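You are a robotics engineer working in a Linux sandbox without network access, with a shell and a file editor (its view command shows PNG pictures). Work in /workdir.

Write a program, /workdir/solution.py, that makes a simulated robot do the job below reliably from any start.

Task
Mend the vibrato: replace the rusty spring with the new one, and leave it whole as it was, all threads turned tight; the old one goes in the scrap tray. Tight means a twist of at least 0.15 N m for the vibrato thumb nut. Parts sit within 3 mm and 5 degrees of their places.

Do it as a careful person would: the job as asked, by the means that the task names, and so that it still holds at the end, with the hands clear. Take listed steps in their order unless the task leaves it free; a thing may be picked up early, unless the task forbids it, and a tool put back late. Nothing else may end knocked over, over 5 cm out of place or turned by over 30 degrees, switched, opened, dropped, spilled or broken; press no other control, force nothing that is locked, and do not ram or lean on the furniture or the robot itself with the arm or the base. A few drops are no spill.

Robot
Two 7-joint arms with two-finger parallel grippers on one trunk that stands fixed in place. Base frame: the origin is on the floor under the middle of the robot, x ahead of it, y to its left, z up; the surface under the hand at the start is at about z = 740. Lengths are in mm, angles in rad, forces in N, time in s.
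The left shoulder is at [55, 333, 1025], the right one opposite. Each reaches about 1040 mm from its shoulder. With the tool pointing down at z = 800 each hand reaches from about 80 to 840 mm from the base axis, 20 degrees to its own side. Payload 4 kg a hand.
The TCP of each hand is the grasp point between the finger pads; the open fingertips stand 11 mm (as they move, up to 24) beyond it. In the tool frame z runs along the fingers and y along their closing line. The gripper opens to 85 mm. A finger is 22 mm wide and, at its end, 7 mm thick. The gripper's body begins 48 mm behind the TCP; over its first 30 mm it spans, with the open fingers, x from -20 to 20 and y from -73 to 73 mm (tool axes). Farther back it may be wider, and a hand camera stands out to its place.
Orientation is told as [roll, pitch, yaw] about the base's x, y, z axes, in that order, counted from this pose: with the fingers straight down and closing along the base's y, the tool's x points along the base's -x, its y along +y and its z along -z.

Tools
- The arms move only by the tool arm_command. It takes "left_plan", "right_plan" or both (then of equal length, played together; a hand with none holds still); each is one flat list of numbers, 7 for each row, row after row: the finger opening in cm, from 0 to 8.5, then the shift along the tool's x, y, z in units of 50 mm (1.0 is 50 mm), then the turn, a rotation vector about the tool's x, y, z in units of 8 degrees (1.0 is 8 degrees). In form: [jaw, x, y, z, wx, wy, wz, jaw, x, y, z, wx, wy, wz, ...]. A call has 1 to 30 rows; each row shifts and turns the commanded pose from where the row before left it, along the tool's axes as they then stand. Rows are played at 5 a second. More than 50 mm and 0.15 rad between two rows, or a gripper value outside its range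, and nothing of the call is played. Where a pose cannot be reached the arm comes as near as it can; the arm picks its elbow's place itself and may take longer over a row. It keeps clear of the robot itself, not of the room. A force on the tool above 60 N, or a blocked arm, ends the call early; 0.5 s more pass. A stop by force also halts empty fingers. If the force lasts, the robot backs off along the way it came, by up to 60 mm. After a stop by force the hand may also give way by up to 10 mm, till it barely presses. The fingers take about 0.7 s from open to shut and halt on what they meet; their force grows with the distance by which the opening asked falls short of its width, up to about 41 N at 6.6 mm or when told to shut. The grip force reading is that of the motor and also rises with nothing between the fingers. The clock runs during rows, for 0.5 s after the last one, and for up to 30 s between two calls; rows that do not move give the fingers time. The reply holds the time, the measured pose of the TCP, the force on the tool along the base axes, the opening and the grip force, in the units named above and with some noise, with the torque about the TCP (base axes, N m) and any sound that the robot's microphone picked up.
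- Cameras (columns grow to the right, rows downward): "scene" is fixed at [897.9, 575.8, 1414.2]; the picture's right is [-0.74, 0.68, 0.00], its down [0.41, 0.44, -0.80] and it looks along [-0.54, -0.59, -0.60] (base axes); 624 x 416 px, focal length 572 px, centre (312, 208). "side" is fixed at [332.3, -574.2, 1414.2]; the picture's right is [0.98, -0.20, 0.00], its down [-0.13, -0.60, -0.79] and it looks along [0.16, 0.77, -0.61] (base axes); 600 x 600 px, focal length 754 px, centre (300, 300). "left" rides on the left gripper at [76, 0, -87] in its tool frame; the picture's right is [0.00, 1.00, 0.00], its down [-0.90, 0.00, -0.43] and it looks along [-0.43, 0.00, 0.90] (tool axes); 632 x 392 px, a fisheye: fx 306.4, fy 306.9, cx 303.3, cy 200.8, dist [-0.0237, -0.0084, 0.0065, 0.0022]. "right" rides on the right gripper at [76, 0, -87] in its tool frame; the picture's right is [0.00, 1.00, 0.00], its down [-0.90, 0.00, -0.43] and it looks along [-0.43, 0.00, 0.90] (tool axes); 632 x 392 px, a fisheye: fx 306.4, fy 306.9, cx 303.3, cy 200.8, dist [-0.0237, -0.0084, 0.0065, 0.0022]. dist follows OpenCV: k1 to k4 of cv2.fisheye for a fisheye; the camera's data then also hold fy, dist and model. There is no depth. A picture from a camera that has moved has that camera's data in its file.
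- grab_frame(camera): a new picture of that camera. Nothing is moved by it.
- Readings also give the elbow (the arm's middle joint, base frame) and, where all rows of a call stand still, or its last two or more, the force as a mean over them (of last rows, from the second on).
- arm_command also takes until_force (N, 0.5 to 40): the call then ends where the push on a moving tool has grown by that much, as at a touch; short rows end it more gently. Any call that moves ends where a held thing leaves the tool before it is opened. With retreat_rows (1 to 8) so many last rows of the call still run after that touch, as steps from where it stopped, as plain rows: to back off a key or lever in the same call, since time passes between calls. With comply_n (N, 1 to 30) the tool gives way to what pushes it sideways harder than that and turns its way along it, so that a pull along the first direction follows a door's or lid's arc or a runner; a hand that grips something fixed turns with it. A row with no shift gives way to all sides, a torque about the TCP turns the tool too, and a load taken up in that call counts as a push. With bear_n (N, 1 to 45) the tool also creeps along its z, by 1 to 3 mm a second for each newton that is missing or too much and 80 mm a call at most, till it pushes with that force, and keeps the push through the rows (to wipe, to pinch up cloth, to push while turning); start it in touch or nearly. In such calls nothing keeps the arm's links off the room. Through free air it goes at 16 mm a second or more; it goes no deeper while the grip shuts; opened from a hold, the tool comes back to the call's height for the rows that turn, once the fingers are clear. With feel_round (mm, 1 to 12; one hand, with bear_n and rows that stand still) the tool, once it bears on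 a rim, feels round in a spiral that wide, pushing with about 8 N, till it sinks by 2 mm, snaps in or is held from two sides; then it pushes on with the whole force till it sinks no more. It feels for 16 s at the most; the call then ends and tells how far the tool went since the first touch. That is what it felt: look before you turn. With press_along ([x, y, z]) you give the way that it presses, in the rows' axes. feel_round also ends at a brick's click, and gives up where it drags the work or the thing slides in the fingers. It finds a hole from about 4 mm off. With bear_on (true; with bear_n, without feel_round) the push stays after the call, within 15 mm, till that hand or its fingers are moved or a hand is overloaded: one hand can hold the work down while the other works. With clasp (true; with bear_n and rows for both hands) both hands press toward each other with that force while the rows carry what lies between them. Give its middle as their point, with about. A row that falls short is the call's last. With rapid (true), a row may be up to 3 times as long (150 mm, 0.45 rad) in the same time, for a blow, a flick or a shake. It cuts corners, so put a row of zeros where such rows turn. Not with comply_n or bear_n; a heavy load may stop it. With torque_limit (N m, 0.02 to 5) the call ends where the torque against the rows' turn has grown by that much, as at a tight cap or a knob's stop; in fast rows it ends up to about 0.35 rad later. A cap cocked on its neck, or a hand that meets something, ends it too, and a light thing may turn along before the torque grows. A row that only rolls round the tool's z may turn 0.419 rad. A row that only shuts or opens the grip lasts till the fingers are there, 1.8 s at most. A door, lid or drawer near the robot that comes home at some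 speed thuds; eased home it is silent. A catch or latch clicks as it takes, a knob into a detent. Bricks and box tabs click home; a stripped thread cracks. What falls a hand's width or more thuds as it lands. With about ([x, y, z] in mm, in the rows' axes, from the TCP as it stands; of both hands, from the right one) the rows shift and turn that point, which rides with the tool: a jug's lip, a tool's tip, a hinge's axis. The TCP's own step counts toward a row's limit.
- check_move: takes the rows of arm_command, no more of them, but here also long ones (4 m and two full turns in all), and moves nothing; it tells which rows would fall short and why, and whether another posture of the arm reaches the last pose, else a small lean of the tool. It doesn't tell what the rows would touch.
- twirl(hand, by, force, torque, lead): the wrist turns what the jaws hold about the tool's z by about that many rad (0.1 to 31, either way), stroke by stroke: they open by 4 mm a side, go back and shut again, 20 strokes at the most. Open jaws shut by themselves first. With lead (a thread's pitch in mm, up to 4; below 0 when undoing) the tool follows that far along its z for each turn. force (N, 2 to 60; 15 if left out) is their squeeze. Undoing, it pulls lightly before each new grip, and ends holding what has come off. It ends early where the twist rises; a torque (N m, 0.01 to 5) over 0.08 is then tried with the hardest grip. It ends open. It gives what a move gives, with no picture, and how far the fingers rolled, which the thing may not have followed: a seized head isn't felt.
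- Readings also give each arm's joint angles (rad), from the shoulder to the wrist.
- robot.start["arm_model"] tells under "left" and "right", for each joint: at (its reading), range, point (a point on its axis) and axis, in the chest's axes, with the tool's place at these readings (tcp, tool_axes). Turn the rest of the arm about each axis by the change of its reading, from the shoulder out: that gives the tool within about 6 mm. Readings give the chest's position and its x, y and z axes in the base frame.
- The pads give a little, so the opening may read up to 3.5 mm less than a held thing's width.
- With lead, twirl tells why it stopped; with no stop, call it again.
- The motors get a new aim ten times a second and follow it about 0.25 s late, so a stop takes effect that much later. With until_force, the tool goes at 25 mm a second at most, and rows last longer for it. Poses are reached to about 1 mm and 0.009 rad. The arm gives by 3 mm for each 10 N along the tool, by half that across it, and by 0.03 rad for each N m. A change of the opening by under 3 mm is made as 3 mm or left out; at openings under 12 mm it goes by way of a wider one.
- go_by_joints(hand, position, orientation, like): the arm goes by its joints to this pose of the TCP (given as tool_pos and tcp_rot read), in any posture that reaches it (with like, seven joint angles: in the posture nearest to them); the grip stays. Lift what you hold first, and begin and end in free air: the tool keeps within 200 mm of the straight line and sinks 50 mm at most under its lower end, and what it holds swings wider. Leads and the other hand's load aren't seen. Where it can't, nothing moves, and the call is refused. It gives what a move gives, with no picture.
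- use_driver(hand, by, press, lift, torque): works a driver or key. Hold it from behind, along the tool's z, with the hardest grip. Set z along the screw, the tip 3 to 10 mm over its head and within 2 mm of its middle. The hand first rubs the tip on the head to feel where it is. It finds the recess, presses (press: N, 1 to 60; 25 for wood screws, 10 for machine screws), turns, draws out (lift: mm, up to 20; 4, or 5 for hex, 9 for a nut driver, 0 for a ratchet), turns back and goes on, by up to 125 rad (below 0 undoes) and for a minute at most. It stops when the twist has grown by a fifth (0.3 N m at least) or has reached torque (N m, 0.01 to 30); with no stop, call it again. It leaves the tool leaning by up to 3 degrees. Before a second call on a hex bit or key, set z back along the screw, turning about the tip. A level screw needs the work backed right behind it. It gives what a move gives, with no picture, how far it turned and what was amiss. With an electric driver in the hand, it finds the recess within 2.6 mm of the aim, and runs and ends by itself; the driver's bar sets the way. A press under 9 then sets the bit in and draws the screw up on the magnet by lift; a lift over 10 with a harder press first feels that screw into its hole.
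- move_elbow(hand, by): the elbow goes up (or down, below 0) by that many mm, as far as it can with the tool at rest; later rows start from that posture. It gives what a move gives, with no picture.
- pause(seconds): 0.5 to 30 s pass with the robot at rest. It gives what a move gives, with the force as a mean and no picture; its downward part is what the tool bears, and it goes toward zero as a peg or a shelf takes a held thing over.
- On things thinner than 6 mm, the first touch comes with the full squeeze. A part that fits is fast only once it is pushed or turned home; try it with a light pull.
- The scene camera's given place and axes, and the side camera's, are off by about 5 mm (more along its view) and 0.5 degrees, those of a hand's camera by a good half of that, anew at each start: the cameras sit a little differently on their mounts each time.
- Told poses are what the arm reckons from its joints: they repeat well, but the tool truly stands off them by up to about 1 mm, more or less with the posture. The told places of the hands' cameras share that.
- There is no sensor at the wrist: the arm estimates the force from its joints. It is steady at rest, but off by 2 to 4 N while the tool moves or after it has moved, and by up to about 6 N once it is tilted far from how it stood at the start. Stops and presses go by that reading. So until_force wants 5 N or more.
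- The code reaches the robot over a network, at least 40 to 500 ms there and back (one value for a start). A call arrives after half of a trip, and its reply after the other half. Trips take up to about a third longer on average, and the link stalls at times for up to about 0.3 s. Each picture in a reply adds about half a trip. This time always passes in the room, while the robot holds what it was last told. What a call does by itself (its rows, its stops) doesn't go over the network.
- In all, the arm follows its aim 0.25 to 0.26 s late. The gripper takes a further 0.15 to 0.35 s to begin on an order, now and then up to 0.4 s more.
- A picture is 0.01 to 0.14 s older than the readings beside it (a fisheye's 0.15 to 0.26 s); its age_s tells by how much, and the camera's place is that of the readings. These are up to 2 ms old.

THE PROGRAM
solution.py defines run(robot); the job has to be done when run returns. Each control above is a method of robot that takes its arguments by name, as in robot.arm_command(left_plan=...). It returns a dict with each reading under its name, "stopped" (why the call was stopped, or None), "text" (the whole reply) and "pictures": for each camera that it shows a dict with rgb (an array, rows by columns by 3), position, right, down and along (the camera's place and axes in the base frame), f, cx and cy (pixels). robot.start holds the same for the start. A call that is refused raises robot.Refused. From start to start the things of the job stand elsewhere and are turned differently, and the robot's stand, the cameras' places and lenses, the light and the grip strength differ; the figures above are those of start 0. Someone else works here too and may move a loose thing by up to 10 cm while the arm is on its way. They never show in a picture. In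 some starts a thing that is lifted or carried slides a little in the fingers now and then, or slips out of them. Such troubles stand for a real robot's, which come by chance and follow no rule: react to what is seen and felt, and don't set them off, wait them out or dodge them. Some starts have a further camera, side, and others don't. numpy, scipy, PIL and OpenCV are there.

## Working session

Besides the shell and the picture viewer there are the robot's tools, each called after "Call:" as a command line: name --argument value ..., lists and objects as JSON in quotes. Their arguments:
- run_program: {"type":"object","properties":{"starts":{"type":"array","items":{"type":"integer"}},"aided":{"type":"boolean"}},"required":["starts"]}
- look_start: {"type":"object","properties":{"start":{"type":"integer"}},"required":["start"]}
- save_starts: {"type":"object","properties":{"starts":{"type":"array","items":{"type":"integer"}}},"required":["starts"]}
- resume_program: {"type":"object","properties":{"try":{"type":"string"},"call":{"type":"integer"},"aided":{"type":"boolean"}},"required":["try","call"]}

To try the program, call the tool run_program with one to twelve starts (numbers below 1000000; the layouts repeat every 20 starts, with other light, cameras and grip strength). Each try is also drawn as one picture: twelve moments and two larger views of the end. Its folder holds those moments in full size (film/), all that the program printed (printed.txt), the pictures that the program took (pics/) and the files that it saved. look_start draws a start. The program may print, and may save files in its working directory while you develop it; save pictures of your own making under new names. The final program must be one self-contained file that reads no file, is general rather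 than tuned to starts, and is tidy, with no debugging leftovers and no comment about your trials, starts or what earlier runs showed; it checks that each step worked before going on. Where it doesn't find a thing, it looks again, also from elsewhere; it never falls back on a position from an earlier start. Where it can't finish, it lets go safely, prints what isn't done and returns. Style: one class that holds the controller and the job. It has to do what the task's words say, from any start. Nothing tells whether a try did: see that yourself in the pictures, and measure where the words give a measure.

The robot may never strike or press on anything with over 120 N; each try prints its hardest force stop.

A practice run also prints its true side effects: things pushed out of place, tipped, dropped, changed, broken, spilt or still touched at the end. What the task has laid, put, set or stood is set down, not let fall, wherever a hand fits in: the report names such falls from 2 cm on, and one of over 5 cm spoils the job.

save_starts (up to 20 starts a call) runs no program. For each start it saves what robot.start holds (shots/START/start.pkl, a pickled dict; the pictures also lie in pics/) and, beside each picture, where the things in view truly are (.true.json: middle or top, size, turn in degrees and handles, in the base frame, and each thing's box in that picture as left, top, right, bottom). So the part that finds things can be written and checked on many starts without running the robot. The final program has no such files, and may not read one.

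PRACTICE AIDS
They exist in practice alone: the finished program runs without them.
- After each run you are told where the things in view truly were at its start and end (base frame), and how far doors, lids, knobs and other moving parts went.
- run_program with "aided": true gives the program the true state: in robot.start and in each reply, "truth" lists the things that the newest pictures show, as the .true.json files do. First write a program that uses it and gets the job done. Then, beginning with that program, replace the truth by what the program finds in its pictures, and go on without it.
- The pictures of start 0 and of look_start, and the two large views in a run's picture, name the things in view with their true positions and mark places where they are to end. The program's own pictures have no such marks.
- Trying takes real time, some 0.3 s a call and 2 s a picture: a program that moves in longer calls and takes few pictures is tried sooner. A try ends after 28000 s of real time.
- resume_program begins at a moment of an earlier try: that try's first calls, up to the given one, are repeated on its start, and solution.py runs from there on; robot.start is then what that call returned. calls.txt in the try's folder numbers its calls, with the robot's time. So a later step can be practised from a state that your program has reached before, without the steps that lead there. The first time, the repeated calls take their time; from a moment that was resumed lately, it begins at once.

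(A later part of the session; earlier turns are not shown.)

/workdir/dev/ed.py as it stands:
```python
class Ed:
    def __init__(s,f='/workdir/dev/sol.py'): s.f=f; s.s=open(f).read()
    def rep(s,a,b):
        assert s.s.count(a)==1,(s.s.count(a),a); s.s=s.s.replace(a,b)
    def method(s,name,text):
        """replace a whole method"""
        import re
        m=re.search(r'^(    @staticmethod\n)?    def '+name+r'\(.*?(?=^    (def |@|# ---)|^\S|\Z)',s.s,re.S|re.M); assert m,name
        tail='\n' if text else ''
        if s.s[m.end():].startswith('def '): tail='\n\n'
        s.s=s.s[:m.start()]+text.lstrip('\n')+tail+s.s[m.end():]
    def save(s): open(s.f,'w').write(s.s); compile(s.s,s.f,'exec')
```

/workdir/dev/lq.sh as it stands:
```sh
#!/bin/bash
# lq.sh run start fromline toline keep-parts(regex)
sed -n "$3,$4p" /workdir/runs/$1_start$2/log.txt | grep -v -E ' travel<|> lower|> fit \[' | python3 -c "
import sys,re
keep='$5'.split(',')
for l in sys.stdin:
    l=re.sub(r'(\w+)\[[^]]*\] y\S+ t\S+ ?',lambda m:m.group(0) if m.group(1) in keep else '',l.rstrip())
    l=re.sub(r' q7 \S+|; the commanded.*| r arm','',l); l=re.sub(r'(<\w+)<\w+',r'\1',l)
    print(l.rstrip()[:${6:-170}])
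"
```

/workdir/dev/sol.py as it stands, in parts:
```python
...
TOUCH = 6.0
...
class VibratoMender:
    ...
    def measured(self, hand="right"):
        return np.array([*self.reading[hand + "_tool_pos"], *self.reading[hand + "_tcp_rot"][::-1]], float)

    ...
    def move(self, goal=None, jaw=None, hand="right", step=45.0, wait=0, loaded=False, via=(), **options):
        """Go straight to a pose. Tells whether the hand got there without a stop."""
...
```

Call:
run_program --starts '[61,64,65,66,67,68,69,70,71,72,73,74]' --aided true

```text
start 61: the program ran to its end; ended at 556 s after 271 calls; force stops 0; side effects: none; picture: runs/020_start61/film.png
truly, at the start (base frame, mm): spring middle [368.0, -131.0, 766.0], turned 97.0 degrees; spring cap middle [370.0, 5.0, 818.0], turned -90.0 degrees; vibrato handle middle [370.0, 53.0, 824.0], turned -90.0 degrees; vibrato thumb nut middle [370.0, 5.0, 833.0], turned -90.0 degrees; rusty spring middle [370.0, 5.0, 802.0], turned -90.0 degrees; scrap tray top [273.0, 18.0, 757.0], turned 98.0 degrees; vibrato leaflet middle [706.0, -83.0, 873.0], turned -82.0 degrees; spring vibrato middle [396.0, 10.0, 793.0], turned -90.0 degrees; vibrato work board middle [376.0, 35.0, 750.0], turned -90.0 degrees; flannel middle [665.0, 333.0, 760.0], its own corners [[660.0, 436.0, 741.0], [599.0, 326.0, 742.0], [670.0, 209.0, 754.0], [735.0, 430.0, 741.0]], 30% lying open; red scrap dish middle [273.0, 18.0, 766.0], turned 98.0 degrees
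truly, at the end (base frame, mm): spring middle [366.0, 7.0, 802.0], turned -1.0 degrees; spring cap middle [366.0, 7.0, 818.0], turned -90.0 degrees; vibrato handle middle [367.0, 54.0, 824.0], turned -91.0 degrees; vibrato thumb nut middle [367.0, 7.0, 833.0], turned -3.0 degrees; rusty spring middle [272.0, 19.0, 770.0], turned -82.0 degrees; scrap tray top [273.0, 18.0, 757.0], turned 98.0 degrees; spring vibrato middle [393.0, 11.0, 793.0], turned -91.0 degrees; vibrato work board middle [376.0, 35.0, 750.0], turned -90.0 degrees; red scrap dish middle [273.0, 18.0, 766.0], turned 98.0 degrees; flannel middle [665.0, 333.0, 760.0], its own corners [[660.0, 436.0, 741.0], [599.0, 326.0, 742.0], [670.0, 209.0, 754.0], [735.0, 430.0, 741.0]], 30% lying open; vibrato leaflet middle [706.0, -83.0, 873.0], turned -82.0 degrees
Trying again: the new spring slipped out of the fingers.
The vibrato is mended.

start 64: the program ran to its end; ended at 588 s after 287 calls; force stops 0; side effects: none; picture: runs/020_start64/film.png
truly, at the start (base frame, mm): spring middle [532.0, -49.0, 766.0], turned -172.0 degrees; spring cap middle [420.0, 105.0, 818.0], turned -90.0 degrees; vibrato handle middle [420.0, 153.0, 824.0], turned -90.0 degrees; vibrato thumb nut middle [420.0, 105.0, 833.0], turned -90.0 degrees; rusty spring middle [420.0, 105.0, 802.0], turned -90.0 degrees; scrap tray top [485.0, -150.0, 757.0], turned -175.0 degrees; red scrap dish middle [485.0, -150.0, 766.0], turned -175.0 degrees; spring vibrato middle [446.0, 110.0, 793.0], turned -90.0 degrees; vibrato work board middle [426.0, 135.0, 750.0], turned -90.0 degrees; vibrato leaflet middle [727.0, 82.0, 873.0], turned -99.0 degrees
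truly, at the end (base frame, mm): spring middle [422.0, 106.0, 802.0], turned -172.0 degrees; spring cap middle [422.0, 106.0, 818.0], turned -90.0 degrees; vibrato handle middle [422.0, 154.0, 824.0], turned -91.0 degrees; vibrato thumb nut middle [421.0, 106.0, 833.0], turned 46.0 degrees; rusty spring middle [487.0, -150.0, 770.0], turned -85.0 degrees; scrap tray top [485.0, -150.0, 757.0], turned -175.0 degrees; spring vibrato middle [447.0, 111.0, 793.0], turned -90.0 degrees; vibrato work board middle [426.0, 135.0, 750.0], turned -90.0 degrees; vibrato leaflet middle [727.0, 82.0, 873.0], turned -99.0 degrees; red scrap dish middle [485.0, -150.0, 766.0], turned -175.0 degrees; flannel middle [715.0, 433.0, 760.0], its own corners [[710.0, 536.0, 741.0], [649.0, 426.0, 742.0], [720.0, 309.0, 754.0], [785.0, 530.0, 741.0]], 30% lying open
Trying again: the spring cap has slid in the fingers.
Trying again: the handle slipped out of the fingers.
Trying again: the handle would not go home.
The vibrato is mended.

start 65: the program ran to its end; ended at 536 s after 242 calls; force stops 0; side effects: none; picture: runs/020_start65/film.png
truly, at the start (base frame, mm): spring middle [541.0, -177.0, 753.0], turned 118.0 degrees; spring cap middle [370.0, 5.0, 818.0], turned -90.0 degrees; vibrato handle middle [370.0, 53.0, 824.0], turned -90.0 degrees; vibrato thumb nut middle [370.0, 5.0, 833.0], turned -90.0 degrees; rusty spring middle [370.0, 5.0, 802.0], turned -90.0 degrees; scrap tray top [301.0, -200.0, 757.0], turned -90.0 degrees; red scrap dish middle [301.0, -200.0, 766.0], turned -90.0 degrees; spring vibrato middle [396.0, 10.0, 793.0], turned -90.0 degrees; vibrato work board middle [376.0, 35.0, 750.0], turned -90.0 degrees; vibrato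 leaflet middle [718.0, -22.0, 873.0], turned -84.0 degrees; flannel middle [665.0, 333.0, 760.0], its own corners [[660.0, 436.0, 741.0], [599.0, 326.0, 742.0], [670.0, 209.0, 754.0], [735.0, 430.0, 741.0]], 30% lying open
truly, at the end (base frame, mm): spring middle [372.0, 1.0, 802.0], turned -72.0 degrees; spring cap middle [371.0, 2.0, 818.0], turned -91.0 degrees; vibrato handle middle [371.0, 49.0, 824.0], turned -91.0 degrees; vibrato thumb nut middle [371.0, 2.0, 833.0], turned 37.0 degrees; rusty spring middle [303.0, -200.0, 770.0], turned -90.0 degrees; scrap tray top [301.0, -200.0, 757.0], turned -90.0 degrees; spring vibrato middle [397.0, 7.0, 793.0], turned -90.0 degrees; vibrato work board middle [376.0, 35.0, 750.0], turned -90.0 degrees; red scrap dish middle [301.0, -200.0, 766.0], turned -90.0 degrees; flannel middle [665.0, 333.0, 760.0], its own corners [[660.0, 436.0, 741.0], [599.0, 326.0, 742.0], [670.0, 209.0, 754.0], [735.0, 430.0, 741.0]], 30% lying open; vibrato leaflet middle [718.0, -22.0, 873.0], turned -84.0 degrees
Trying again: the new spring is not where it was a moment ago.
The vibrato is mended.

start 66: the program ran to its end; ended at 612 s after 248 calls; force stops 0; side effects: none; picture: runs/020_start66/film.png
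truly, at the start (base frame, mm): spring middle [601.0, -85.0, 766.0], turned -21.0 degrees; spring cap middle [470.0, 105.0, 818.0], turned -90.0 degrees; vibrato handle middle [470.0, 153.0, 824.0], turned -90.0 degrees; vibrato thumb nut middle [470.0, 105.0, 833.0], turned -90.0 degrees; rusty spring middle [470.0, 105.0, 802.0], turned -90.0 degrees; scrap tray top [474.0, -117.0, 757.0], turned 168.0 degrees; red scrap dish middle [474.0, -117.0, 766.0], turned 168.0 degrees; spring vibrato middle [496.0, 110.0, 793.0], turned -90.0 degrees; vibrato work board middle [476.0, 135.0, 750.0], turned -90.0 degrees; vibrato leaflet middle [800.0, -25.0, 873.0], turned -86.0 degrees
truly, at the end (base frame, mm): spring middle [470.0, 105.0, 802.0], turned -7.0 degrees; spring cap middle [471.0, 104.0, 818.0], turned -87.0 degrees; vibrato handle middle [472.0, 152.0, 824.0], turned -91.0 degrees; vibrato thumb nut middle [471.0, 105.0, 833.0], turned 139.0 degrees; rusty spring middle [476.0, -117.0, 770.0], turned -101.0 degrees; scrap tray top [474.0, -117.0, 757.0], turned 168.0 degrees; spring vibrato middle [497.0, 110.0, 793.0], turned -90.0 degrees; vibrato work board middle [476.0, 135.0, 750.0], turned -90.0 degrees; red scrap dish middle [474.0, -117.0, 766.0], turned 168.0 degrees; flannel middle [765.0, 433.0, 760.0], its own corners [[760.0, 536.0, 741.0], [699.0, 426.0, 742.0], [770.0, 309.0, 754.0], [835.0, 530.0, 741.0]], 30% lying open; vibrato leaflet middle [800.0, -25.0, 873.0], turned -86.0 degrees
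The vibrato is mended.

start 67: the program ran to its end; ended at 580 s after 251 calls; force stops 0; side effects: none; picture: runs/020_start67/film.png
truly, at the start (base frame, mm): spring middle [464.0, -185.0, 766.0], turned -146.0 degrees; spring cap middle [420.0, 55.0, 818.0], turned -90.0 degrees; vibrato handle middle [420.0, 103.0, 824.0], turned -90.0 degrees; vibrato thumb nut middle [420.0, 55.0, 833.0], turned -90.0 degrees; rusty spring middle [420.0, 55.0, 802.0], turned -90.0 degrees; scrap tray top [351.0, -150.0, 757.0], turned -90.0 degrees; spring vibrato middle [446.0, 60.0, 793.0], turned -90.0 degrees; vibrato work board middle [426.0, 85.0, 750.0], turned -90.0 degrees; red scrap dish middle [351.0, -150.0, 766.0], turned -90.0 degrees; vibrato leaflet middle [710.0, -40.0, 873.0], turned -85.0 degrees; flannel middle [715.0, 383.0, 760.0], its own corners [[710.0, 486.0, 741.0], [649.0, 376.0, 742.0], [720.0, 259.0, 754.0], [785.0, 480.0, 741.0]], 30% lying open
truly, at the end (base frame, mm): spring middle [421.0, 53.0, 802.0], turned -145.0 degrees; spring cap middle [420.0, 53.0, 818.0], turned -156.0 degrees; vibrato handle middle [420.0, 100.0, 824.0], turned -90.0 degrees; vibrato thumb nut middle [420.0, 53.0, 833.0], turned 44.0 degrees; rusty spring middle [352.0, -150.0, 770.0], turned -88.0 degrees; scrap tray top [351.0, -150.0, 757.0], turned -90.0 degrees; spring vibrato middle [446.0, 58.0, 793.0], turned -89.0 degrees; vibrato work board middle [426.0, 85.0, 750.0], turned -90.0 degrees; red scrap dish middle [351.0, -150.0, 766.0], turned -90.0 degrees; vibrato leaflet middle [710.0, -40.0, 873.0], turned -85.0 degrees; flannel middle [715.0, 383.0, 760.0], its own corners [[710.0, 486.0, 741.0], [649.0, 376.0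, 742.0], [720.0, 259.0, 754.0], [785.0, 480.0, 741.0]], 30% lying open
Trying again: the spring cap is not where it was a moment ago.
The vibrato is mended.

start 68: the program ran to its end; ended at 638 s after 298 calls; force stops 0; side effects: none; picture: runs/020_start68/film.png
truly, at the start (base frame, mm): spring middle [533.0, -232.0, 766.0], turned 174.0 degrees; spring cap middle [420.0, 5.0, 818.0], turned -90.0 degrees; vibrato handle middle [420.0, 53.0, 824.0], turned -90.0 degrees; vibrato thumb nut middle [420.0, 5.0, 833.0], turned -90.0 degrees; rusty spring middle [420.0, 5.0, 802.0], turned -90.0 degrees; scrap tray top [426.0, -168.0, 757.0], turned -178.0 degrees; red scrap dish middle [426.0, -168.0, 766.0], turned -178.0 degrees; spring vibrato middle [446.0, 10.0, 793.0], turned -90.0 degrees; vibrato work board middle [426.0, 35.0, 750.0], turned -90.0 degrees; vibrato leaflet middle [757.0, -114.0, 873.0], turned -92.0 degrees
truly, at the end (base frame, mm): spring middle [423.0, 3.0, 802.0], turned 173.0 degrees; spring cap middle [423.0, 2.0, 818.0], turned -68.0 degrees; vibrato handle middle [422.0, 50.0, 824.0], turned -90.0 degrees; vibrato thumb nut middle [422.0, 3.0, 833.0], turned 130.0 degrees; rusty spring middle [429.0, -168.0, 770.0], turned -75.0 degrees; scrap tray top [426.0, -168.0, 757.0], turned -178.0 degrees; spring vibrato middle [448.0, 8.0, 793.0], turned -89.0 degrees; vibrato work board middle [426.0, 35.0, 750.0], turned -90.0 degrees; red scrap dish middle [426.0, -168.0, 766.0], turned -178.0 degrees; flannel middle [715.0, 334.0, 760.0], its own corners [[710.0, 436.0, 741.0], [649.0, 326.0, 742.0], [720.0, 209.0, 754.0], [785.0, 430.0, 741.0]], 30% lying open; vibrato leaflet middle [757.0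, -114.0, 873.0], turned -92.0 degrees
Trying again: the thumb nut slipped out of the fingers.
The vibrato is mended.

start 69: the program ran to its end; ended at 559 s after 231 calls; force stops 0; side effects: none; picture: runs/020_start69/film.png
truly, at the start (base frame, mm): spring middle [541.0, -159.0, 766.0], turned 96.0 degrees; spring cap middle [420.0, -45.0, 818.0], turned -90.0 degrees; vibrato handle middle [420.0, 3.0, 824.0], turned -90.0 degrees; vibrato thumb nut middle [420.0, -45.0, 833.0], turned -90.0 degrees; rusty spring middle [420.0, -45.0, 802.0], turned -90.0 degrees; scrap tray top [351.0, -250.0, 757.0], turned -90.0 degrees; red scrap dish middle [351.0, -250.0, 766.0], turned -90.0 degrees; spring vibrato middle [446.0, -40.0, 793.0], turned -90.0 degrees; vibrato work board middle [426.0, -15.0, 750.0], turned -90.0 degrees; vibrato leaflet middle [762.0, -165.0, 873.0], turned -69.0 degrees; flannel middle [715.0, 284.0, 760.0], its own corners [[710.0, 386.0, 741.0], [649.0, 276.0, 742.0], [720.0, 159.0, 754.0], [785.0, 380.0, 741.0]], 30% lying open
truly, at the end (base frame, mm): spring middle [419.0, -42.0, 802.0], turned 96.0 degrees; spring cap middle [420.0, -42.0, 818.0], turned -69.0 degrees; vibrato handle middle [423.0, 5.0, 824.0], turned -93.0 degrees; vibrato thumb nut middle [420.0, -42.0, 833.0], turned 170.0 degrees; rusty spring middle [353.0, -249.0, 770.0], turned -90.0 degrees; scrap tray top [351.0, -250.0, 757.0], turned -90.0 degrees; spring vibrato middle [446.0, -38.0, 793.0], turned -91.0 degrees; vibrato work board middle [426.0, -15.0, 750.0], turned -90.0 degrees; red scrap dish middle [351.0, -250.0, 766.0], turned -90.0 degrees; flannel middle [715.0, 284.0, 760.0], its own corners [[710.0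, 386.0, 741.0], [649.0, 276.0, 742.0], [720.0, 159.0, 754.0], [785.0, 380.0, 741.0]], 30% lying open; vibrato leaflet middle [762.0, -165.0, 873.0], turned -69.0 degrees
The vibrato is mended.

start 70: the program ran to its end; ended at 650 s after 281 calls; force stops 0; side effects: none; picture: runs/020_start70/film.png
truly, at the start (base frame, mm): spring middle [294.0, 59.0, 766.0], turned 98.0 degrees; spring cap middle [370.0, 55.0, 818.0], turned -90.0 degrees; vibrato handle middle [370.0, 103.0, 824.0], turned -90.0 degrees; vibrato thumb nut middle [370.0, 55.0, 833.0], turned -90.0 degrees; rusty spring middle [370.0, 55.0, 802.0], turned -90.0 degrees; scrap tray top [417.0, -192.0, 757.0], turned -19.0 degrees; red scrap dish middle [417.0, -192.0, 766.0], turned -19.0 degrees; vibrato leaflet middle [695.0, -17.0, 873.0], turned -82.0 degrees; spring vibrato middle [396.0, 60.0, 793.0], turned -90.0 degrees; flannel middle [665.0, 383.0, 760.0], its own corners [[660.0, 486.0, 741.0], [599.0, 376.0, 742.0], [670.0, 259.0, 754.0], [735.0, 480.0, 741.0]], 30% lying open; vibrato work board middle [376.0, 85.0, 750.0], turned -90.0 degrees
truly, at the end (base frame, mm): spring middle [365.0, 54.0, 802.0], turned 23.0 degrees; spring cap middle [365.0, 54.0, 818.0], turned -94.0 degrees; vibrato handle middle [367.0, 102.0, 824.0], turned -91.0 degrees; vibrato thumb nut middle [366.0, 54.0, 833.0], turned 49.0 degrees; rusty spring middle [417.0, -192.0, 770.0], turned -108.0 degrees; scrap tray top [417.0, -192.0, 757.0], turned -19.0 degrees; spring vibrato middle [392.0, 59.0, 793.0], turned -91.0 degrees; vibrato work board middle [376.0, 85.0, 750.0], turned -90.0 degrees; red scrap dish middle [417.0, -192.0, 766.0], turned -19.0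 degrees; vibrato leaflet middle [695.0, -17.0, 873.0], turned -82.0 degrees; flannel middle [665.0, 383.0, 760.0], its own corners [[660.0, 486.0, 741.0], [599.0, 376.0, 742.0], [670.0, 259.0, 754.0], [735.0, 480.0, 741.0]], 30% lying open
Trying again: the thumb nut is not where it was a moment ago.
The vibrato is mended.

start 71: the program ran to its end; ended at 529 s after 243 calls; force stops 0; side effects: none; picture: runs/020_start71/film.png
truly, at the start (base frame, mm): spring middle [556.0, -58.0, 766.0], turned -179.0 degrees; spring cap middle [420.0, 5.0, 818.0], turned -90.0 degrees; vibrato handle middle [420.0, 53.0, 824.0], turned -90.0 degrees; vibrato thumb nut middle [420.0, 5.0, 833.0], turned -90.0 degrees; rusty spring middle [420.0, 5.0, 802.0], turned -90.0 degrees; scrap tray top [505.0, -257.0, 757.0], turned 38.0 degrees; spring vibrato middle [446.0, 10.0, 793.0], turned -90.0 degrees; vibrato work board middle [426.0, 35.0, 750.0], turned -90.0 degrees; red scrap dish middle [505.0, -257.0, 766.0], turned 38.0 degrees; flannel middle [715.0, 334.0, 760.0], its own corners [[710.0, 436.0, 741.0], [649.0, 326.0, 742.0], [720.0, 209.0, 754.0], [785.0, 430.0, 741.0]], 30% lying open; vibrato leaflet middle [733.0, -86.0, 873.0], turned -85.0 degrees
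truly, at the end (base frame, mm): spring middle [421.0, 8.0, 802.0], turned 46.0 degrees; spring cap middle [420.0, 8.0, 818.0], turned -89.0 degrees; vibrato handle middle [422.0, 55.0, 824.0], turned -92.0 degrees; vibrato thumb nut middle [420.0, 8.0, 833.0], turned 87.0 degrees; rusty spring middle [508.0, -256.0, 770.0], turned -51.0 degrees; scrap tray top [506.0, -257.0, 757.0], turned 38.0 degrees; spring vibrato middle [446.0, 12.0, 793.0], turned -91.0 degrees; vibrato work board middle [426.0, 35.0, 750.0], turned -90.0 degrees; red scrap dish middle [506.0, -257.0, 766.0], turned 38.0 degrees; vibrato leaflet middle [733.0, -86.0, 873.0], turned -85.0 degrees; flannel middle [715.0, 334.0, 760.0], its own corners [[710.0, 436.0, 741.0], [649.0, 326.0, 742.0], [720.0, 209.0, 754.0], [785.0, 430.0, 741.0]], 30% lying open
The vibrato is mended.

start 72: the program ran to its end; ended at 553 s after 225 calls; force stops 0; side effects: none; picture: runs/020_start72/film.png
truly, at the start (base frame, mm): spring middle [573.0, -104.0, 766.0], turned -144.0 degrees; spring cap middle [420.0, 5.0, 818.0], turned -90.0 degrees; vibrato handle middle [420.0, 53.0, 824.0], turned -90.0 degrees; vibrato thumb nut middle [420.0, 5.0, 833.0], turned -90.0 degrees; rusty spring middle [420.0, 5.0, 802.0], turned -90.0 degrees; scrap tray top [407.0, -170.0, 757.0], turned -171.0 degrees; red scrap dish middle [407.0, -170.0, 766.0], turned -171.0 degrees; spring vibrato middle [446.0, 10.0, 793.0], turned -90.0 degrees; vibrato leaflet middle [771.0, -143.0, 873.0], turned -82.0 degrees; vibrato work board middle [426.0, 35.0, 750.0], turned -90.0 degrees
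truly, at the end (base frame, mm): spring middle [418.0, 7.0, 802.0], turned -161.0 degrees; spring cap middle [419.0, 7.0, 818.0], turned -92.0 degrees; vibrato handle middle [419.0, 54.0, 824.0], turned -91.0 degrees; vibrato thumb nut middle [419.0, 7.0, 833.0], turned 53.0 degrees; rusty spring middle [408.0, -170.0, 770.0], turned -81.0 degrees; scrap tray top [407.0, -170.0, 757.0], turned -171.0 degrees; spring vibrato middle [445.0, 12.0, 793.0], turned -91.0 degrees; vibrato work board middle [426.0, 35.0, 750.0], turned -90.0 degrees; red scrap dish middle [407.0, -170.0, 766.0], turned -171.0 degrees; flannel middle [715.0, 334.0, 760.0], its own corners [[710.0, 436.0, 741.0], [649.0, 326.0, 742.0], [720.0, 209.0, 754.0], [785.0, 430.0, 741.0]], 30% lying open; vibrato leaflet middle [771.0, -143.0, 873.0], turned -82.0 degrees
The vibrato is mended.

start 73: the program ran to its end; ended at 502 s after 219 calls; force stops 0; side effects: none; picture: runs/020_start73/film.png
truly, at the start (base frame, mm): spring middle [521.0, -195.0, 766.0], turned 137.0 degrees; spring cap middle [420.0, -45.0, 818.0], turned -90.0 degrees; vibrato handle middle [420.0, 3.0, 824.0], turned -90.0 degrees; vibrato thumb nut middle [420.0, -45.0, 833.0], turned -90.0 degrees; rusty spring middle [420.0, -45.0, 802.0], turned -90.0 degrees; scrap tray top [393.0, -210.0, 757.0], turned 162.0 degrees; red scrap dish middle [393.0, -210.0, 766.0], turned 162.0 degrees; vibrato leaflet middle [720.0, -201.0, 873.0], turned -82.0 degrees; spring vibrato middle [446.0, -40.0, 793.0], turned -90.0 degrees; vibrato work board middle [426.0, -15.0, 750.0], turned -90.0 degrees
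truly, at the end (base frame, mm): spring middle [416.0, -45.0, 802.0], turned 158.0 degrees; spring cap middle [416.0, -45.0, 818.0], turned -89.0 degrees; vibrato handle middle [417.0, 2.0, 824.0], turned -90.0 degrees; vibrato thumb nut middle [416.0, -45.0, 833.0], turned 170.0 degrees; rusty spring middle [392.0, -209.0, 770.0], turned -108.0 degrees; scrap tray top [393.0, -210.0, 757.0], turned 162.0 degrees; spring vibrato middle [442.0, -40.0, 793.0], turned -90.0 degrees; vibrato work board middle [426.0, -15.0, 750.0], turned -90.0 degrees; red scrap dish middle [393.0, -210.0, 766.0], turned 162.0 degrees; flannel middle [715.0, 284.0, 760.0], its own corners [[710.0, 386.0, 741.0], [649.0, 276.0, 742.0], [720.0, 159.0, 754.0], [785.0, 380.0, 741.0]], 30% lying open; vibrato leaflet middle [720.0, -201.0, 873.0], turned -82.0 degrees
The vibrato is mended.

start 74: the program ran to its end; ended at 634 s after 288 calls; force stops 0; side effects: none; picture: runs/020_start74/film.png
truly, at the start (base frame, mm): spring middle [486.0, -210.0, 766.0], turned 123.0 degrees; spring cap middle [470.0, 5.0, 818.0], turned -90.0 degrees; vibrato handle middle [470.0, 53.0, 824.0], turned -90.0 degrees; vibrato thumb nut middle [470.0, 5.0, 833.0], turned -90.0 degrees; rusty spring middle [470.0, 5.0, 802.0], turned -90.0 degrees; scrap tray top [401.0, -200.0, 757.0], turned -90.0 degrees; red scrap dish middle [401.0, -200.0, 766.0], turned -90.0 degrees; spring vibrato middle [496.0, 10.0, 793.0], turned -90.0 degrees; vibrato work board middle [476.0, 35.0, 750.0], turned -90.0 degrees; vibrato leaflet middle [787.0, -127.0, 873.0], turned -97.0 degrees
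truly, at the end (base frame, mm): spring middle [469.0, 3.0, 802.0], turned 123.0 degrees; spring cap middle [469.0, 3.0, 818.0], turned -116.0 degrees; vibrato handle middle [469.0, 51.0, 824.0], turned -91.0 degrees; vibrato thumb nut middle [469.0, 3.0, 833.0], turned -99.0 degrees; rusty spring middle [401.0, -199.0, 770.0], turned -90.0 degrees; scrap tray top [401.0, -200.0, 757.0], turned -90.0 degrees; spring vibrato middle [495.0, 9.0, 793.0], turned -90.0 degrees; vibrato work board middle [476.0, 35.0, 750.0], turned -90.0 degrees; red scrap dish middle [401.0, -200.0, 766.0], turned -90.0 degrees; flannel middle [765.0, 334.0, 760.0], its own corners [[760.0, 436.0, 741.0], [699.0, 326.0, 742.0], [770.0, 210.0, 754.0], [835.0, 430.0, 741.0]], 30% lying open; vibrato leaflet middle [787.0, -127.0, 873.0], turned -97.0 degrees
Trying again: the thumb nut slipped out of the fingers.
Trying again: the thumb nut slipped out of the fingers.
Trying again: the right hand did not get where it was sent.
Trying again: the thumb nut slipped out of the fingers.
Trying again: the thumb nut slipped out of the fingers.
The vibrato is mended.
```

```bash
cd /workdir/dev && cat > t32.py <<'EOF'
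import re,glob,sys,numpy as np
for f in sorted(glob.glob(f'/workdir/runs/{sys.argv[1]}_start*/log.txt')):
    stage=0; T={}; out=[]; v0=None; last=None
    for l in open(f):
        if 'insist DONE' in l: stage+=1
        if ' LOOK ' in l:
            t={a:([int(x) for x in b.split(',')],int(c)) for a,b,c in re.findall(r'(\w+)\[([^]]*)\] y(\S+) t',l)}
            if 'vib' in t:
                v0=v0 or t['vib']; d=(t['vib'][0][0]-v0[0][0],t['vib'][0][1]-v0[0][1],t['vib'][1]+90)
                h=''
                if stage>=9 and 'handle' in t:
                    a=np.radians(t['vib'][1]+90); r=np.subtract(t['handle'][0],t['vib'][0])[:2]@np.array([[np.cos(a),-np.sin(a)],[np.sin(a),np.cos(a)]])-(-26,43)
                    h=' H%.0f,%.0f,%d'%(*r,t['handle'][1]-t['vib'][1])
                s='%d,%d,%d%s'%(*d,h)
                if s!=last: out.append(f'[{stage}] {s}'); last=s
    print(f.split('start')[1][:-8],' '.join(out))
EOF
python t32.py 020; cat ../runs/020_start69/calls.txt | tail -12 | cut -c1-150; tail -22 ../runs/020_start69/log.txt | grep -v '>' | cut -c1-200
```

```text
61 [1] 0,0,0 [3] -1,1,0 [5] -2,1,0 [9] -2,1,0 H0,0,0 [9] -2,1,0 H0,-1,0 [10] -3,1,-1 H-1,-0,1
64 [1] 0,0,0 [3] 1,0,0 [9] 1,0,0 H1,0,0 [10] 2,1,0 H0,-1,0
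65 [1] 0,0,0 [3] 0,-1,0 [5] 1,-1,0 [7] 1,-2,0 [9] 1,-2,0 H1,0,0 [9] 1,-2,0 H0,0,0 [10] 1,-3,0 H1,0,0
66 [1] 0,0,0 [3] 1,0,0 [9] 1,0,0 H0,-1,0 [10] 1,0,0 H1,-1,0
67 [1] 0,0,0 [3] 0,-1,1 [9] 0,-1,1 H1,0,-1 [9] 0,-1,1 H1,-1,-1 [10] 0,-1,1 H1,-2,-1
68 [1] 0,0,0 [3] 1,-1,1 [5] 2,-1,1 [9] 2,-1,1 H1,-1,0 [9] 2,-1,1 H1,-1,-1 [10] 2,-2,1 H2,-1,-1
69 [1] 0,0,0 [3] 1,1,-1 [9] 1,1,-1 H0,-0,0 [10] 0,2,-1 H1,-0,-2
70 [1] 0,0,0 [3] -1,-1,0 [7] -2,-1,0 [9] -2,-1,0 H0,1,0 [9] -2,-1,0 H0,0,0 [10] -4,-1,0 H1,0,-1
71 [1] 0,0,0 [3] -1,1,-1 [7] 0,1,-1 [9] 0,1,-1 H0,1,0 [9] 0,1,-1 H0,-0,0 [10] 0,3,-1 H0,-1,0
72 [1] 0,0,0 [3] 0,1,0 [9] 0,1,0 H-1,0,0 [9] 0,1,0 H-1,-1,0 [10] -1,2,-1 H-1,-1,1
73 [1] 0,0,0 [3] -2,1,0 [9] -2,1,0 H0,0,0 [9] -2,1,0 H0,-1,0 [10] -3,0,0 H0,0,0
74 [1] 0,0,0 [3] -1,0,0 [9] -1,0,0 H1,0,-1 [9] -1,0,0 H1,-1,-1 [9] -1,0,0 H1,-1,0 [10] -1,-1,1 H2,-1,-1
220 532.5 s twirl
221 544.3 s twirl
222 545.3 s arm_command
223 547.0 s arm_command
224 549.0 s arm_command
225 551.5 s arm_command
226 553.2 s arm_command
227 554.2 s arm_command
228 555.4 s arm_command
229 556.4 s arm_command
230 557.4 s arm_command
231 558.8 s arm_command
215 t422 travel<hover_over_stud<tighten r arm [420.5 -41.4 873.6 | -38.1 -0.1 0.1] F [-0.2, 1.4, -0.9] w 34.5 q7 1.915     
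216 t424 travel<hover_over_stud<tighten r arm [420.8 -41.6 871.1 | -6.0 -0.3 0.2] F [0.3, 0.4, 1.2] w 34.5 q7 2.372     
217 LOOK look<check_vibrato<hover_over_stud new[419, -42, 802] y96 t0 cap[420, -42, 818] y-69 t1 handle[422, 5, 824] y-93 t1 nut[420, -42, 837] y107 t0 old[353, -249, 770] y-90 t0 vib[446, -38, 793] y
218 t426 lower<tighten<_run_code r arm [420.5 -39.9 858.3 | -6.1 -0.2 0.1] F [0.3, 1.5, -0.8] w 34.5 q7 2.367     
219 t492 tighten<_run_code<_run_module_as_main r twi [420.0 -42.4 854.9 | 43.9 -0.1 0.3] F [-0.3, -0.5, -0.1] w 31.6 q7 -2.531    17.977 
220 t532 tighten<_run_code<_run_module_as_main r twi [420.2 -42.3 853.1 | 106.1 -0.5 -0.2] F [-0.4, 0.6, -0.4] w 31.6 q7 -1.621 STOP the twist at the wrist rose to the torque asked for   6.109 
221 t544 tighten<_run_code<_run_module_as_main r twi [420.2 -42.4 853.3 | 102.4 -0.6 -0.1] F [-0.6, 1.5, 0.0] w 31.6 q7 -1.677 STOP the twist at the wrist rose to the torque asked for   0.035 
222 t545 tighten<_run_code<_run_module_as_main r arm [420.3 -42.8 883.8 | 102.4 0.0 0.0] F [-0.8, 2.1, -1.3] w 31.6 q7 -1.716     
223 t547 measure_nut_top<tighten<_run_code r arm [420.8 -40.2 888.2 | 102.4 0.0 0.0] F [0.0, 2.1, -1.8] w 11.6 q7 -1.724     
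224 t549 measure_nut_top<tighten<_run_code r arm [421.6 -40.2 865.4 | 102.4 0.1 0.1] F [-1.1, 2.6, -1.5] w 11.6 q7 -1.703     
225 t552 lower<measure_nut_top<tighten r arm [421.6 -40.0 862.8 | 102.4 0.1 0.1] F [-0.6, 1.5, -0.9] w 11.6 q7 -1.703 STOP stopped in row 8 (right hand): the force on the tool changed by as much as wa
226 t553 lower<measure_nut_top<tighten r arm [421.7 -40.0 862.8 | 102.4 0.1 0.1] F [-0.3, 1.9, -0.9] w 11.6 q7 -1.703 STOP stopped in row 5 (right hand): the force on the tool changed by as much as wa
227 t554 measure_nut_top<tighten<_run_code r arm [420.4 -40.2 902.9 | 102.3 0.0 -0.1] F [-1.5, 0.2, -0.6] w 11.6 q7 -1.738     
228 t555 rise<withdraw<_run_code r arm [420.9 -40.0 943.4 | 102.4 0.0 0.0] F [-0.3, 0.1, -1.8] w 11.6 q7 -1.77     
229 t556 left_hand_away<withdraw<_run_code l arm [421.1 108.4 805.9 | 90.1 65.0 0.0] F [-2.2, 0.1, 0.8] w 0.0 q7 1.306     
230 t557 left_hand_away<withdraw<_run_code l arm [421.2 153.5 806.0 | 89.8 65.0 -0.3] F [-2.8, 0.7, -0.1] w 0.0 q7 1.363     
231 t559 left_hand_away<withdraw<_run_code l arm [420.9 193.5 926.0 | 90.0 64.7 -0.2] F [-2.9, 0.1, -1.1] w 0.0 q7 1.281     
END 558.8 cpu 8.351870547
```

```bash
cd /workdir/dev && grep -n '!!' ../runs/020_start64/log.txt ../runs/020_start74/log.txt | cut -c9-130; grep -h 'feel_way_home .*offset' ../runs/020_start*/log.txt | awk '{printf "%s;", $0} END {print ""}' | sed -E 's/ +> feel_way_home //g; s/offset//g; s/ +/ /g; s/True/T/g; s/new spring/N/g; s/spring cap/C/g; s/handle/H/g'; grep -c ' feel_way_home<' ../runs/020_start*/log.txt | sed 's/.*start//; s/.log.txt//' | tr '\n' ' '; n=$(grep -n 'would not go home' ../runs/020_start64/log.txt | cut -d: -f1); ./lq.sh 020 64 $((n-48)) $n handle 150; n=$(grep -n 'did not get where' ../runs/020_start74/log.txt | cut -d: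 -f1); sed -n "$((n-6)),$((n+4))p" ../runs/020_start74/log.txt | cut -c1-220
```

```text
020_start64/log.txt:245:!! InterruptedError bring the spring cap has slid in the fingers
020_start64/log.txt:295:!! InterruptedError bring the handle slipped out of the fingers
020_start64/log.txt:333:!! InterruptedError bring the handle would not go home
020_start74/log.txt:277:!! InterruptedError bring the thumb nut slipped out of the fingers
020_start74/log.txt:322:!! InterruptedError bring the thumb nut slipped out of the fingers
020_start74/log.txt:324:!! InterruptedError bring the right hand did not get where it was sent
020_start74/log.txt:346:!! InterruptedError bring the thumb nut slipped out of the fingers
020_start74/log.txt:365:!! InterruptedError bring the thumb nut slipped out of the fingers
N T [ 0.6 0.44 -0.1 ];C T [ 0.41 0.25 -1.2 ];H T [ 0.44 0.19 -0.4 ];N T [-0.43 0.13 -0.3 ];C T [-0.28 0.28 -0.6 ];H False [-0.17 -0.05 -0.6 ];H T [-0.32 0.21 -0.13];N T [-0.36 0.24 -0.3 ];C T [-0.57 0.14 -0.2 ];H T [-0.31 -0.61 -0.9 ];N T [-1.58 1.66 0. ];C T [ 0.41 0.16 -0.8 ];H T [-0.16 -0.21 0. ];N T [-1.13 1.03 -0.3 ];C T [-0.67 0.43 -0.7 ];H T [-0.61 -0.68 -0.43];N T [-0.88 1.15 -0.1 ];C T [-1.09 0.58 -0.2 ];H T [-0.54 -0.45 -1.34];N T [-1.43 1.62 0. ];C T [ 0.07 -0.56 -0.3 ];H T [0.37 0.34 0. ];N T [0.07 1.46 0. ];C T [-0.06 -0.13 -0.1 ];H T [ 0.39 0.36 -0.4 ];N T [-0.54 -1.42 -0.1 ];C T [-0.68 -0.72 -0.9 ];H T [-0.37 0.29 -0.07];N T [0.34 0.35 0.2 ];C T [ 0.37 0.59 -0. ];H T [ 0.61 0.4 -0.27];N T [ 0.49 0.35 -0.09];C T [ 0.44 0.14 -0.3 ];H T [ 0.55 -0.92 1.57];N T [ 0.34 0.47 -0.4 ];C T [ 0.08 -0.36 -0.6 ];H T [ 0.54 0.09 -0.27];
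61:3 64:2 65:8 66:6 67:4 68:12 69:10 70:10 71:6 72:0 73:0 74:0 195 t336 lower<pick_up [325.2 176.6 777.3 | 90.3 0.0 -0.2] F [1.3, -0.1, -0.8] w 28.8
196 t337 close_on<pick_up [325.0 176.6 777.3 | 90.3 0.0 -0.2] F [0.9, -0.2, -0.9] w 14.8
   > close_on True [-35.08  -0.   -21.74]
197 t338 pick_up<fetch [326.0 177.0 789.8 | 90.3 0.0 -0.2] F [0.5, -0.3, -0.6] w 14.8
198 LOOK look<check_grasp handle[327, 190, 756] y-90 t0
   > inhand handle [  0.07  -0.97 -12.06] tilt 0
   > fit_resting handle [326.2 141.9 768.1 | 90.3 0.0 -0.2] -> [326.3 141.2 768.1 | 90.3 0.0 -0.2] 0.30
200 t342 check_still_held<travel r pau [325.7 176.7 795.3 | 90.3 0.0 -0.2] F [0.7, 0.2, -0.9] w 7.6
!! InterruptedError bring the handle slipped out of the fingers
203 LOOK look<look_at handle[327, 190, 756] y-90 t0
   > detect handle [327.9 142.0 755.6 | 90.6 0.0 0.0] 1.00
   > plan_grasp [327.6 177.0 777.6 | 90.6 0.0 0.0] cost -6.0 jaw 29 yaw 0.00 pitch 0.00
206 LOOK look<pick_up handle[327, 190, 756] y-90 t0
   > fit_resting handle [327.9 142.0 755.6 | 90.6 0.0 0.0] -> [328.0 141.7 755.6 | 90.4 0.0 0.0] 1.00
207 t348 pick_up<fetch [327.5 176.8 790.2 | 90.3 -0.1 0.0] F [1.5, 0.2, 0.3] w 29.6
208 t349 lower<pick_up [327.9 176.6 777.3 | 90.3 0.0 0.0] F [0.5, 2.0, 1.0] w 29.2
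209 t350 close_on<pick_up [327.8 176.7 777.5 | 90.3 0.0 0.0] F [0.7, 1.2, 1.4] w 14.8
   > close_on True [-34.96   0.   -21.94]
210 t352 pick_up<fetch [327.9 177.0 789.3 | 90.3 0.0 0.0] F [1.1, 0.3, -1.0] w 14.8
211 LOOK look<check_grasp handle[328, 189, 768] y-90 t0
   > inhand handle [-1.05 -0.16  0.64] tilt 0
   > fit_resting handle [328.1 142.0 767.4 | 90.3 0.0 0.0] -> [328.1 142.5 767.4 | 90.3 0.0 0.0] 0.21
215 LOOK look<check_vibrato handle[422, 154, 851] y-90 t0
   > inhand handle [-0.14  0.03  0.44] tilt 0
216 t357 put_on<_run_code [422.1 141.2 861.4 | 90.3 0.0 0.0] F [0.3, 0.3, 1.1] w 14.8
217 t361 lower<feel_way_home [421.5 141.1 844.9 | 90.2 0.1 -0.1] F [-1.1, -1.8, 5.4] w 14.8
   > feel_way_home handle False offset [-0.17 -0.05 -0.6 ]
218 t363 lift_off_stud<put_on [421.6 141.1 865.3 | 90.3 0.0 0.0] F [2.0, 0.4, -2.1] w 14.8
   > free_spot [324.0 176.0 777.5 | 90.2 0.0 0.0]
222 t370 lower<set_down [324.0 176.0 777.4 | 90.3 -0.3 -0.1] F [0.7, -0.2, -0.1] w 14.8 STOP stopped in row 14 (right hand): the force on the tool cha
223 t372 let_go<set_down [323.9 175.9 777.5 | 90.3 -0.3 -0.1] F [0.7, -0.1, 0.2] w 27.6
224 t372 set_down<park [324.2 175.7 813.0 | 90.3 -0.1 0.0] F [-1.1, -0.3, 0.8] w 27.6
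!! InterruptedError bring the handle would not go home
214 t394 close_on<pick_up<fetch r arm [385.6 -57.7 782.6 | 175.5 -22.7 0.0] F [0.0, 0.0, 0.8] w 20.5 q7 -0.497     
   > close_on True [ -0.11   0.   -20.21]
215 t395 pick_up<fetch<get_hold_of r arm [386.2 -57.5 794.9 | 175.5 -22.6 0.0] F [-1.1, -0.9, 2.3] w 14.3 q7 -0.504     
216 t397 check_still_held<pick_up<fetch r pau [387.2 -57.9 797.2 | 175.4 -22.7 0.0] F [0.8, -1.6, 6.7] w 13.9 q7 -0.504     
!! InterruptedError bring the thumb nut slipped out of the fingers
217 t398 travel<look_at<find r arm [385.1 -56.8 798.7 | 175.4 -22.9 0.0] F [0.2, 0.0, 2.6] w 13.9 q7 -0.506 STOP stopped in row 1 (right hand): the held thing left the tool; the commanded pose is now the measured one    
!! InterruptedError bring the right hand did not get where it was sent
218 t399 travel<look_at<find r arm [385.0 -57.1 810.3 | 175.4 -22.9 -0.1] F [-1.0, 0.3, -0.1] w 13.9 q7 -0.51     
219 t401 travel<look_at<find r arm [318.7 -52.2 878.0 | 175.5 0.1 0.0] F [0.3, -0.7, -0.4] w 59.5 q7 -0.885     
220 LOOK look<look_at<find new[470, 4, 802] y123 t0 cap[469, 5, 818] y-115 t0 handle[470, 52, 824] y-90 t0 nut[379, -56, 763] y84 t90 old[401, -199, 770] y-90 t0 vib[495, 10, 793] y-90 t0 tray[401, -200, 766] y-90 t0
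   > detect thumb nut [378.6 -58.7 763.9 | -5.4 90.0 0.0] 0.81
```

```bash
cd /workdir/dev && ./lq.sh 020 74 270 400 nut 150 | grep -v -E 'detect .*nut$|check_move right|close_on True|check_still' | head -75
```

```text
182 t339 pick_up<fetch [387.8 -56.3 790.6 | 89.1 -0.1 -0.1] F [0.7, 0.4, 0.1] w 20.5
183 LOOK look<check_grasp nut[387, -55, 771] y-68 t0
   > inhand nut [ 1.86  0.86 -0.26] tilt 0
   > fit_resting thumb nut [387.8 -56.9 771.3 | 89.1 -0.1 -0.1] -> [387.8 -56.8 771.3 | 89.1 -0.1 -0.1] 1.00
!! InterruptedError bring the thumb nut slipped out of the fingers
187 LOOK look<look_at nut[421, -58, 759] y-118 t180
   > detect thumb nut [420.4 -59.5 759.2 | 0.0 0.0 0.0] 1.00
189 LOOK look<look_at nut[421, -58, 759] y-118 t180
   > detect thumb nut [420.9 -59.9 759.2 | 0.0 0.0 0.0] 1.00
190 check_move every row is in reach
   > plan_grasp [408.3 -59.8 778.7 | 179.5 45.0 0.0] cost 29.5 jaw 36 yaw 0.00 pitch 2.36
193 LOOK look<pick_up nut[421, -58, 759] y-118 t180
   > fit_resting thumb nut [420.9 -59.9 759.2 | 0.0 180.0 0.0] -> [420.9 -59.0 759.2 | 0.0 180.0 0.0] 1.00
194 t358 pick_up<fetch [407.9 -58.8 794.4 | 179.2 45.1 -0.4] F [-0.7, -0.1, 1.0] w 35.6
195 t360 lower<pick_up [408.4 -58.5 778.8 | 179.2 45.1 -0.4] F [-0.7, -0.7, 1.7] w 35.6
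196 t361 close_on<pick_up [408.3 -58.4 779.0 | 179.3 45.1 -0.4] F [-0.6, -0.7, 1.8] w 20.5
197 t362 pick_up<fetch [408.1 -58.5 791.1 | 179.2 45.1 -0.4] F [-0.1, -0.7, 0.7] w 20.5
198 check_move every row is in reach
   > free_spot [360.1 -55.8 776.9 | 359.5 -45.0 0.0]
202 t374 lower<set_down [359.5 -55.7 779.2 | -0.6 -44.8 0.0] F [-0.8, -1.6, 3.5] w 20.5 STOP stopped in row 8 (right hand): the force on the tool chan
203 t376 lower<set_down [359.4 -55.7 779.0 | -0.8 -45.2 0.1] F [-0.2, -1.4, 3.4] w 20.5 STOP stopped in row 4 (right hand): the force on the tool chan
204 t377 let_go<set_down [359.3 -55.7 779.0 | -0.8 -45.2 0.1] F [-0.3, -1.4, 2.5] w 34.4
205 t378 set_down<park [359.7 -56.2 814.1 | -0.8 -45.1 0.2] F [-0.5, -0.7, 2.0] w 34.4
207 LOOK look<look_at nut[380, -56, 763] y89 t90
   > detect thumb nut [379.8 -56.8 763.9 | -0.1 90.0 0.0] 0.90
208 check_move every row is in reach
   > plan_grasp [387.5 -56.8 782.1 | 179.9 -22.9 0.0] cost 13.9 jaw 36 yaw 0.00 pitch -1.17
211 LOOK look<pick_up nut[380, -56, 763] y89 t90
   > fit_resting thumb nut [379.8 -56.8 763.9 | -0.1 90.0 0.0] -> [377.9 -57.6 763.9 | -4.6 90.0 0.0] 0.67
212 t390 pick_up<fetch [385.5 -57.7 798.1 | 175.4 -22.7 0.0] F [-0.2, -1.0, 0.5] w 35.6
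213 t392 lower<pick_up [385.6 -57.7 782.6 | 175.5 -22.7 0.0] F [0.0, 0.1, 0.8] w 35.6
214 t394 close_on<pick_up [385.6 -57.7 782.6 | 175.5 -22.7 0.0] F [0.0, 0.0, 0.8] w 20.5
215 t395 pick_up<fetch [386.2 -57.5 794.9 | 175.5 -22.6 0.0] F [-1.1, -0.9, 2.3] w 14.3
!! InterruptedError bring the thumb nut slipped out of the fingers
!! InterruptedError bring the right hand did not get where it was sent
220 LOOK look<look_at nut[379, -56, 763] y84 t90
   > detect thumb nut [378.6 -58.7 763.9 | -5.4 90.0 0.0] 0.81
221 check_move every row is in reach
   > plan_grasp [363.8 -57.3 778.7 | 174.6 45.0 0.0] cost 7.4 jaw 36 yaw 0.00 pitch 0.79
224 LOOK look<pick_up nut[379, -56, 763] y84 t90
   > fit_resting thumb nut [378.6 -58.7 763.9 | -5.4 90.0 0.0] -> [378.0 -58.5 763.9 | -6.0 90.0 0.0] 0.79
225 t409 pick_up<fetch [363.3 -57.7 794.8 | 174.1 44.9 0.1] F [-1.0, -0.8, 1.7] w 35.6
226 t411 lower<pick_up [363.0 -57.3 779.0 | 174.1 44.8 0.1] F [-0.5, -0.5, 2.2] w 35.6
227 t414 close_on<pick_up [362.9 -57.3 779.0 | 174.1 44.8 0.2] F [-0.7, -0.5, 2.1] w 20.5
228 t415 pick_up<fetch [363.2 -57.8 790.8 | 174.1 44.8 0.1] F [-0.1, -1.2, 2.1] w 20.5
229 check_move every row is in reach
   > free_spot [365.0 -55.9 776.9 | 359.5 -45.0 0.0]
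!! InterruptedError bring the thumb nut slipped out of the fingers
234 LOOK look<look_at nut[352, -67, 759] y161 t0
   > detect thumb nut [352.4 -68.1 759.2 | 0.0 0.0 0.0] 1.00
   > plan_grasp [352.4 -68.1 778.9 | 224.5 0.0 0.0] cost -6.0 jaw 36 yaw 0.00 pitch 0.00
236 LOOK look<pick_up nut[352, -67, 759] y161 t0
   > fit_resting thumb nut [352.4 -68.1 759.2 | 0.0 0.0 0.0] -> [352.7 -67.9 759.2 | 0.0 0.0 0.0] 0.96
237 t426 pick_up<fetch [352.1 -68.2 795.1 | -135.3 -0.1 0.0] F [-0.1, -0.7, 0.8] w 36.0
238 t429 lower<pick_up [352.4 -67.7 778.5 | -135.3 -0.1 0.1] F [-0.4, -0.4, 1.0] w 36.0
239 t431 close_on<pick_up [352.4 -67.6 778.9 | -135.3 -0.1 0.1] F [-0.1, -0.3, 1.0] w 20.5
240 t432 pick_up<fetch [352.1 -68.1 791.6 | -135.3 -0.1 0.1] F [-0.7, -0.1, -0.8] w 20.5
241 LOOK look<check_grasp nut[353, -68, 759] y157 t0
   > inhand nut [ -0.72   0.5  -12.86] tilt 0
   > fit_resting thumb nut [352.1 -68.1 771.9 | -135.3 -0.1 0.1] -> [352.1 -68.1 771.9 | -135.3 -0.1 0.1] 0.00
!! InterruptedError bring the thumb nut slipped out of the fingers
246 LOOK look<look_at nut[353, -68, 759] y157 t0
   > detect thumb nut [353.3 -69.1 759.2 | 0.0 0.0 0.0] 1.00
   > plan_grasp [353.3 -69.1 778.9 | 224.5 0.0 0.0] cost -6.0 jaw 36 yaw 0.00 pitch 0.00
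248 LOOK look<pick_up nut[353, -68, 759] y157 t0
   > fit_resting thumb nut [353.3 -69.1 759.2 | 0.0 0.0 0.0] -> [353.3 -68.7 759.2 | 0.0 0.0 0.0] 0.98
249 t442 pick_up<fetch [352.5 -68.5 794.6 | -135.2 -0.1 0.1] F [0.3, -1.4, 0.2] w 35.6
250 t444 lower<pick_up [353.1 -68.8 778.3 | -135.2 0.0 0.1] F [0.3, -1.1, 0.3] w 35.6
251 t446 close_on<pick_up [353.3 -68.9 778.5 | -135.8 0.0 0.1] F [0.7, -1.0, 0.3] w 20.5
252 t448 pick_up<fetch [352.8 -69.0 791.0 | -135.8 0.0 0.1] F [0.3, -1.0, 0.1] w 20.5
253 LOOK look<check_grasp nut[353, -68, 771] y157 t1
   > inhand nut [-0.69 -0.62 -0.66] tilt 1
   > fit_resting thumb nut [352.9 -68.9 771.7 | -135.8 0.0 0.1] -> [352.4 -69.5 771.7 | -135.8 0.0 0.1] 0.89
256 LOOK look<check_vibrato nut[469, 3, 854] y-73 t0
   > inhand nut [-0.47 -0.19  0.44] tilt 0
```

```bash
cd /workdir/dev && cat > /tmp/e1.py <<'EOF'
from ed import Ed
e=Ed()
e.rep('''            if self.move(goal, step=step, until_force=TOUCH, loaded=True):
                return None
            height = self.measured()[Z]
''','''            unstopped = self.move(goal, step=step, until_force=TOUCH, loaded=True)
            height = self.measured()[Z]
            if unstopped:
                return height if height > goal[Z] + 2 else None
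''')
e.rep('''            self.reading.update(self.robot.pause(seconds=1.5))
''','''            self.move(jaw=self.jaw["right"] + 16, wait=5)
''')
e.rep('''        for _ in range(8):
            try:
                return step(*arguments)''','''        for _ in range(14):
            try:
                return step(*arguments)''')
e.save()
EOF
PYTHONPATH=. python /tmp/e1.py; ls /workdir/shots | wc -l
```

```text
24
```

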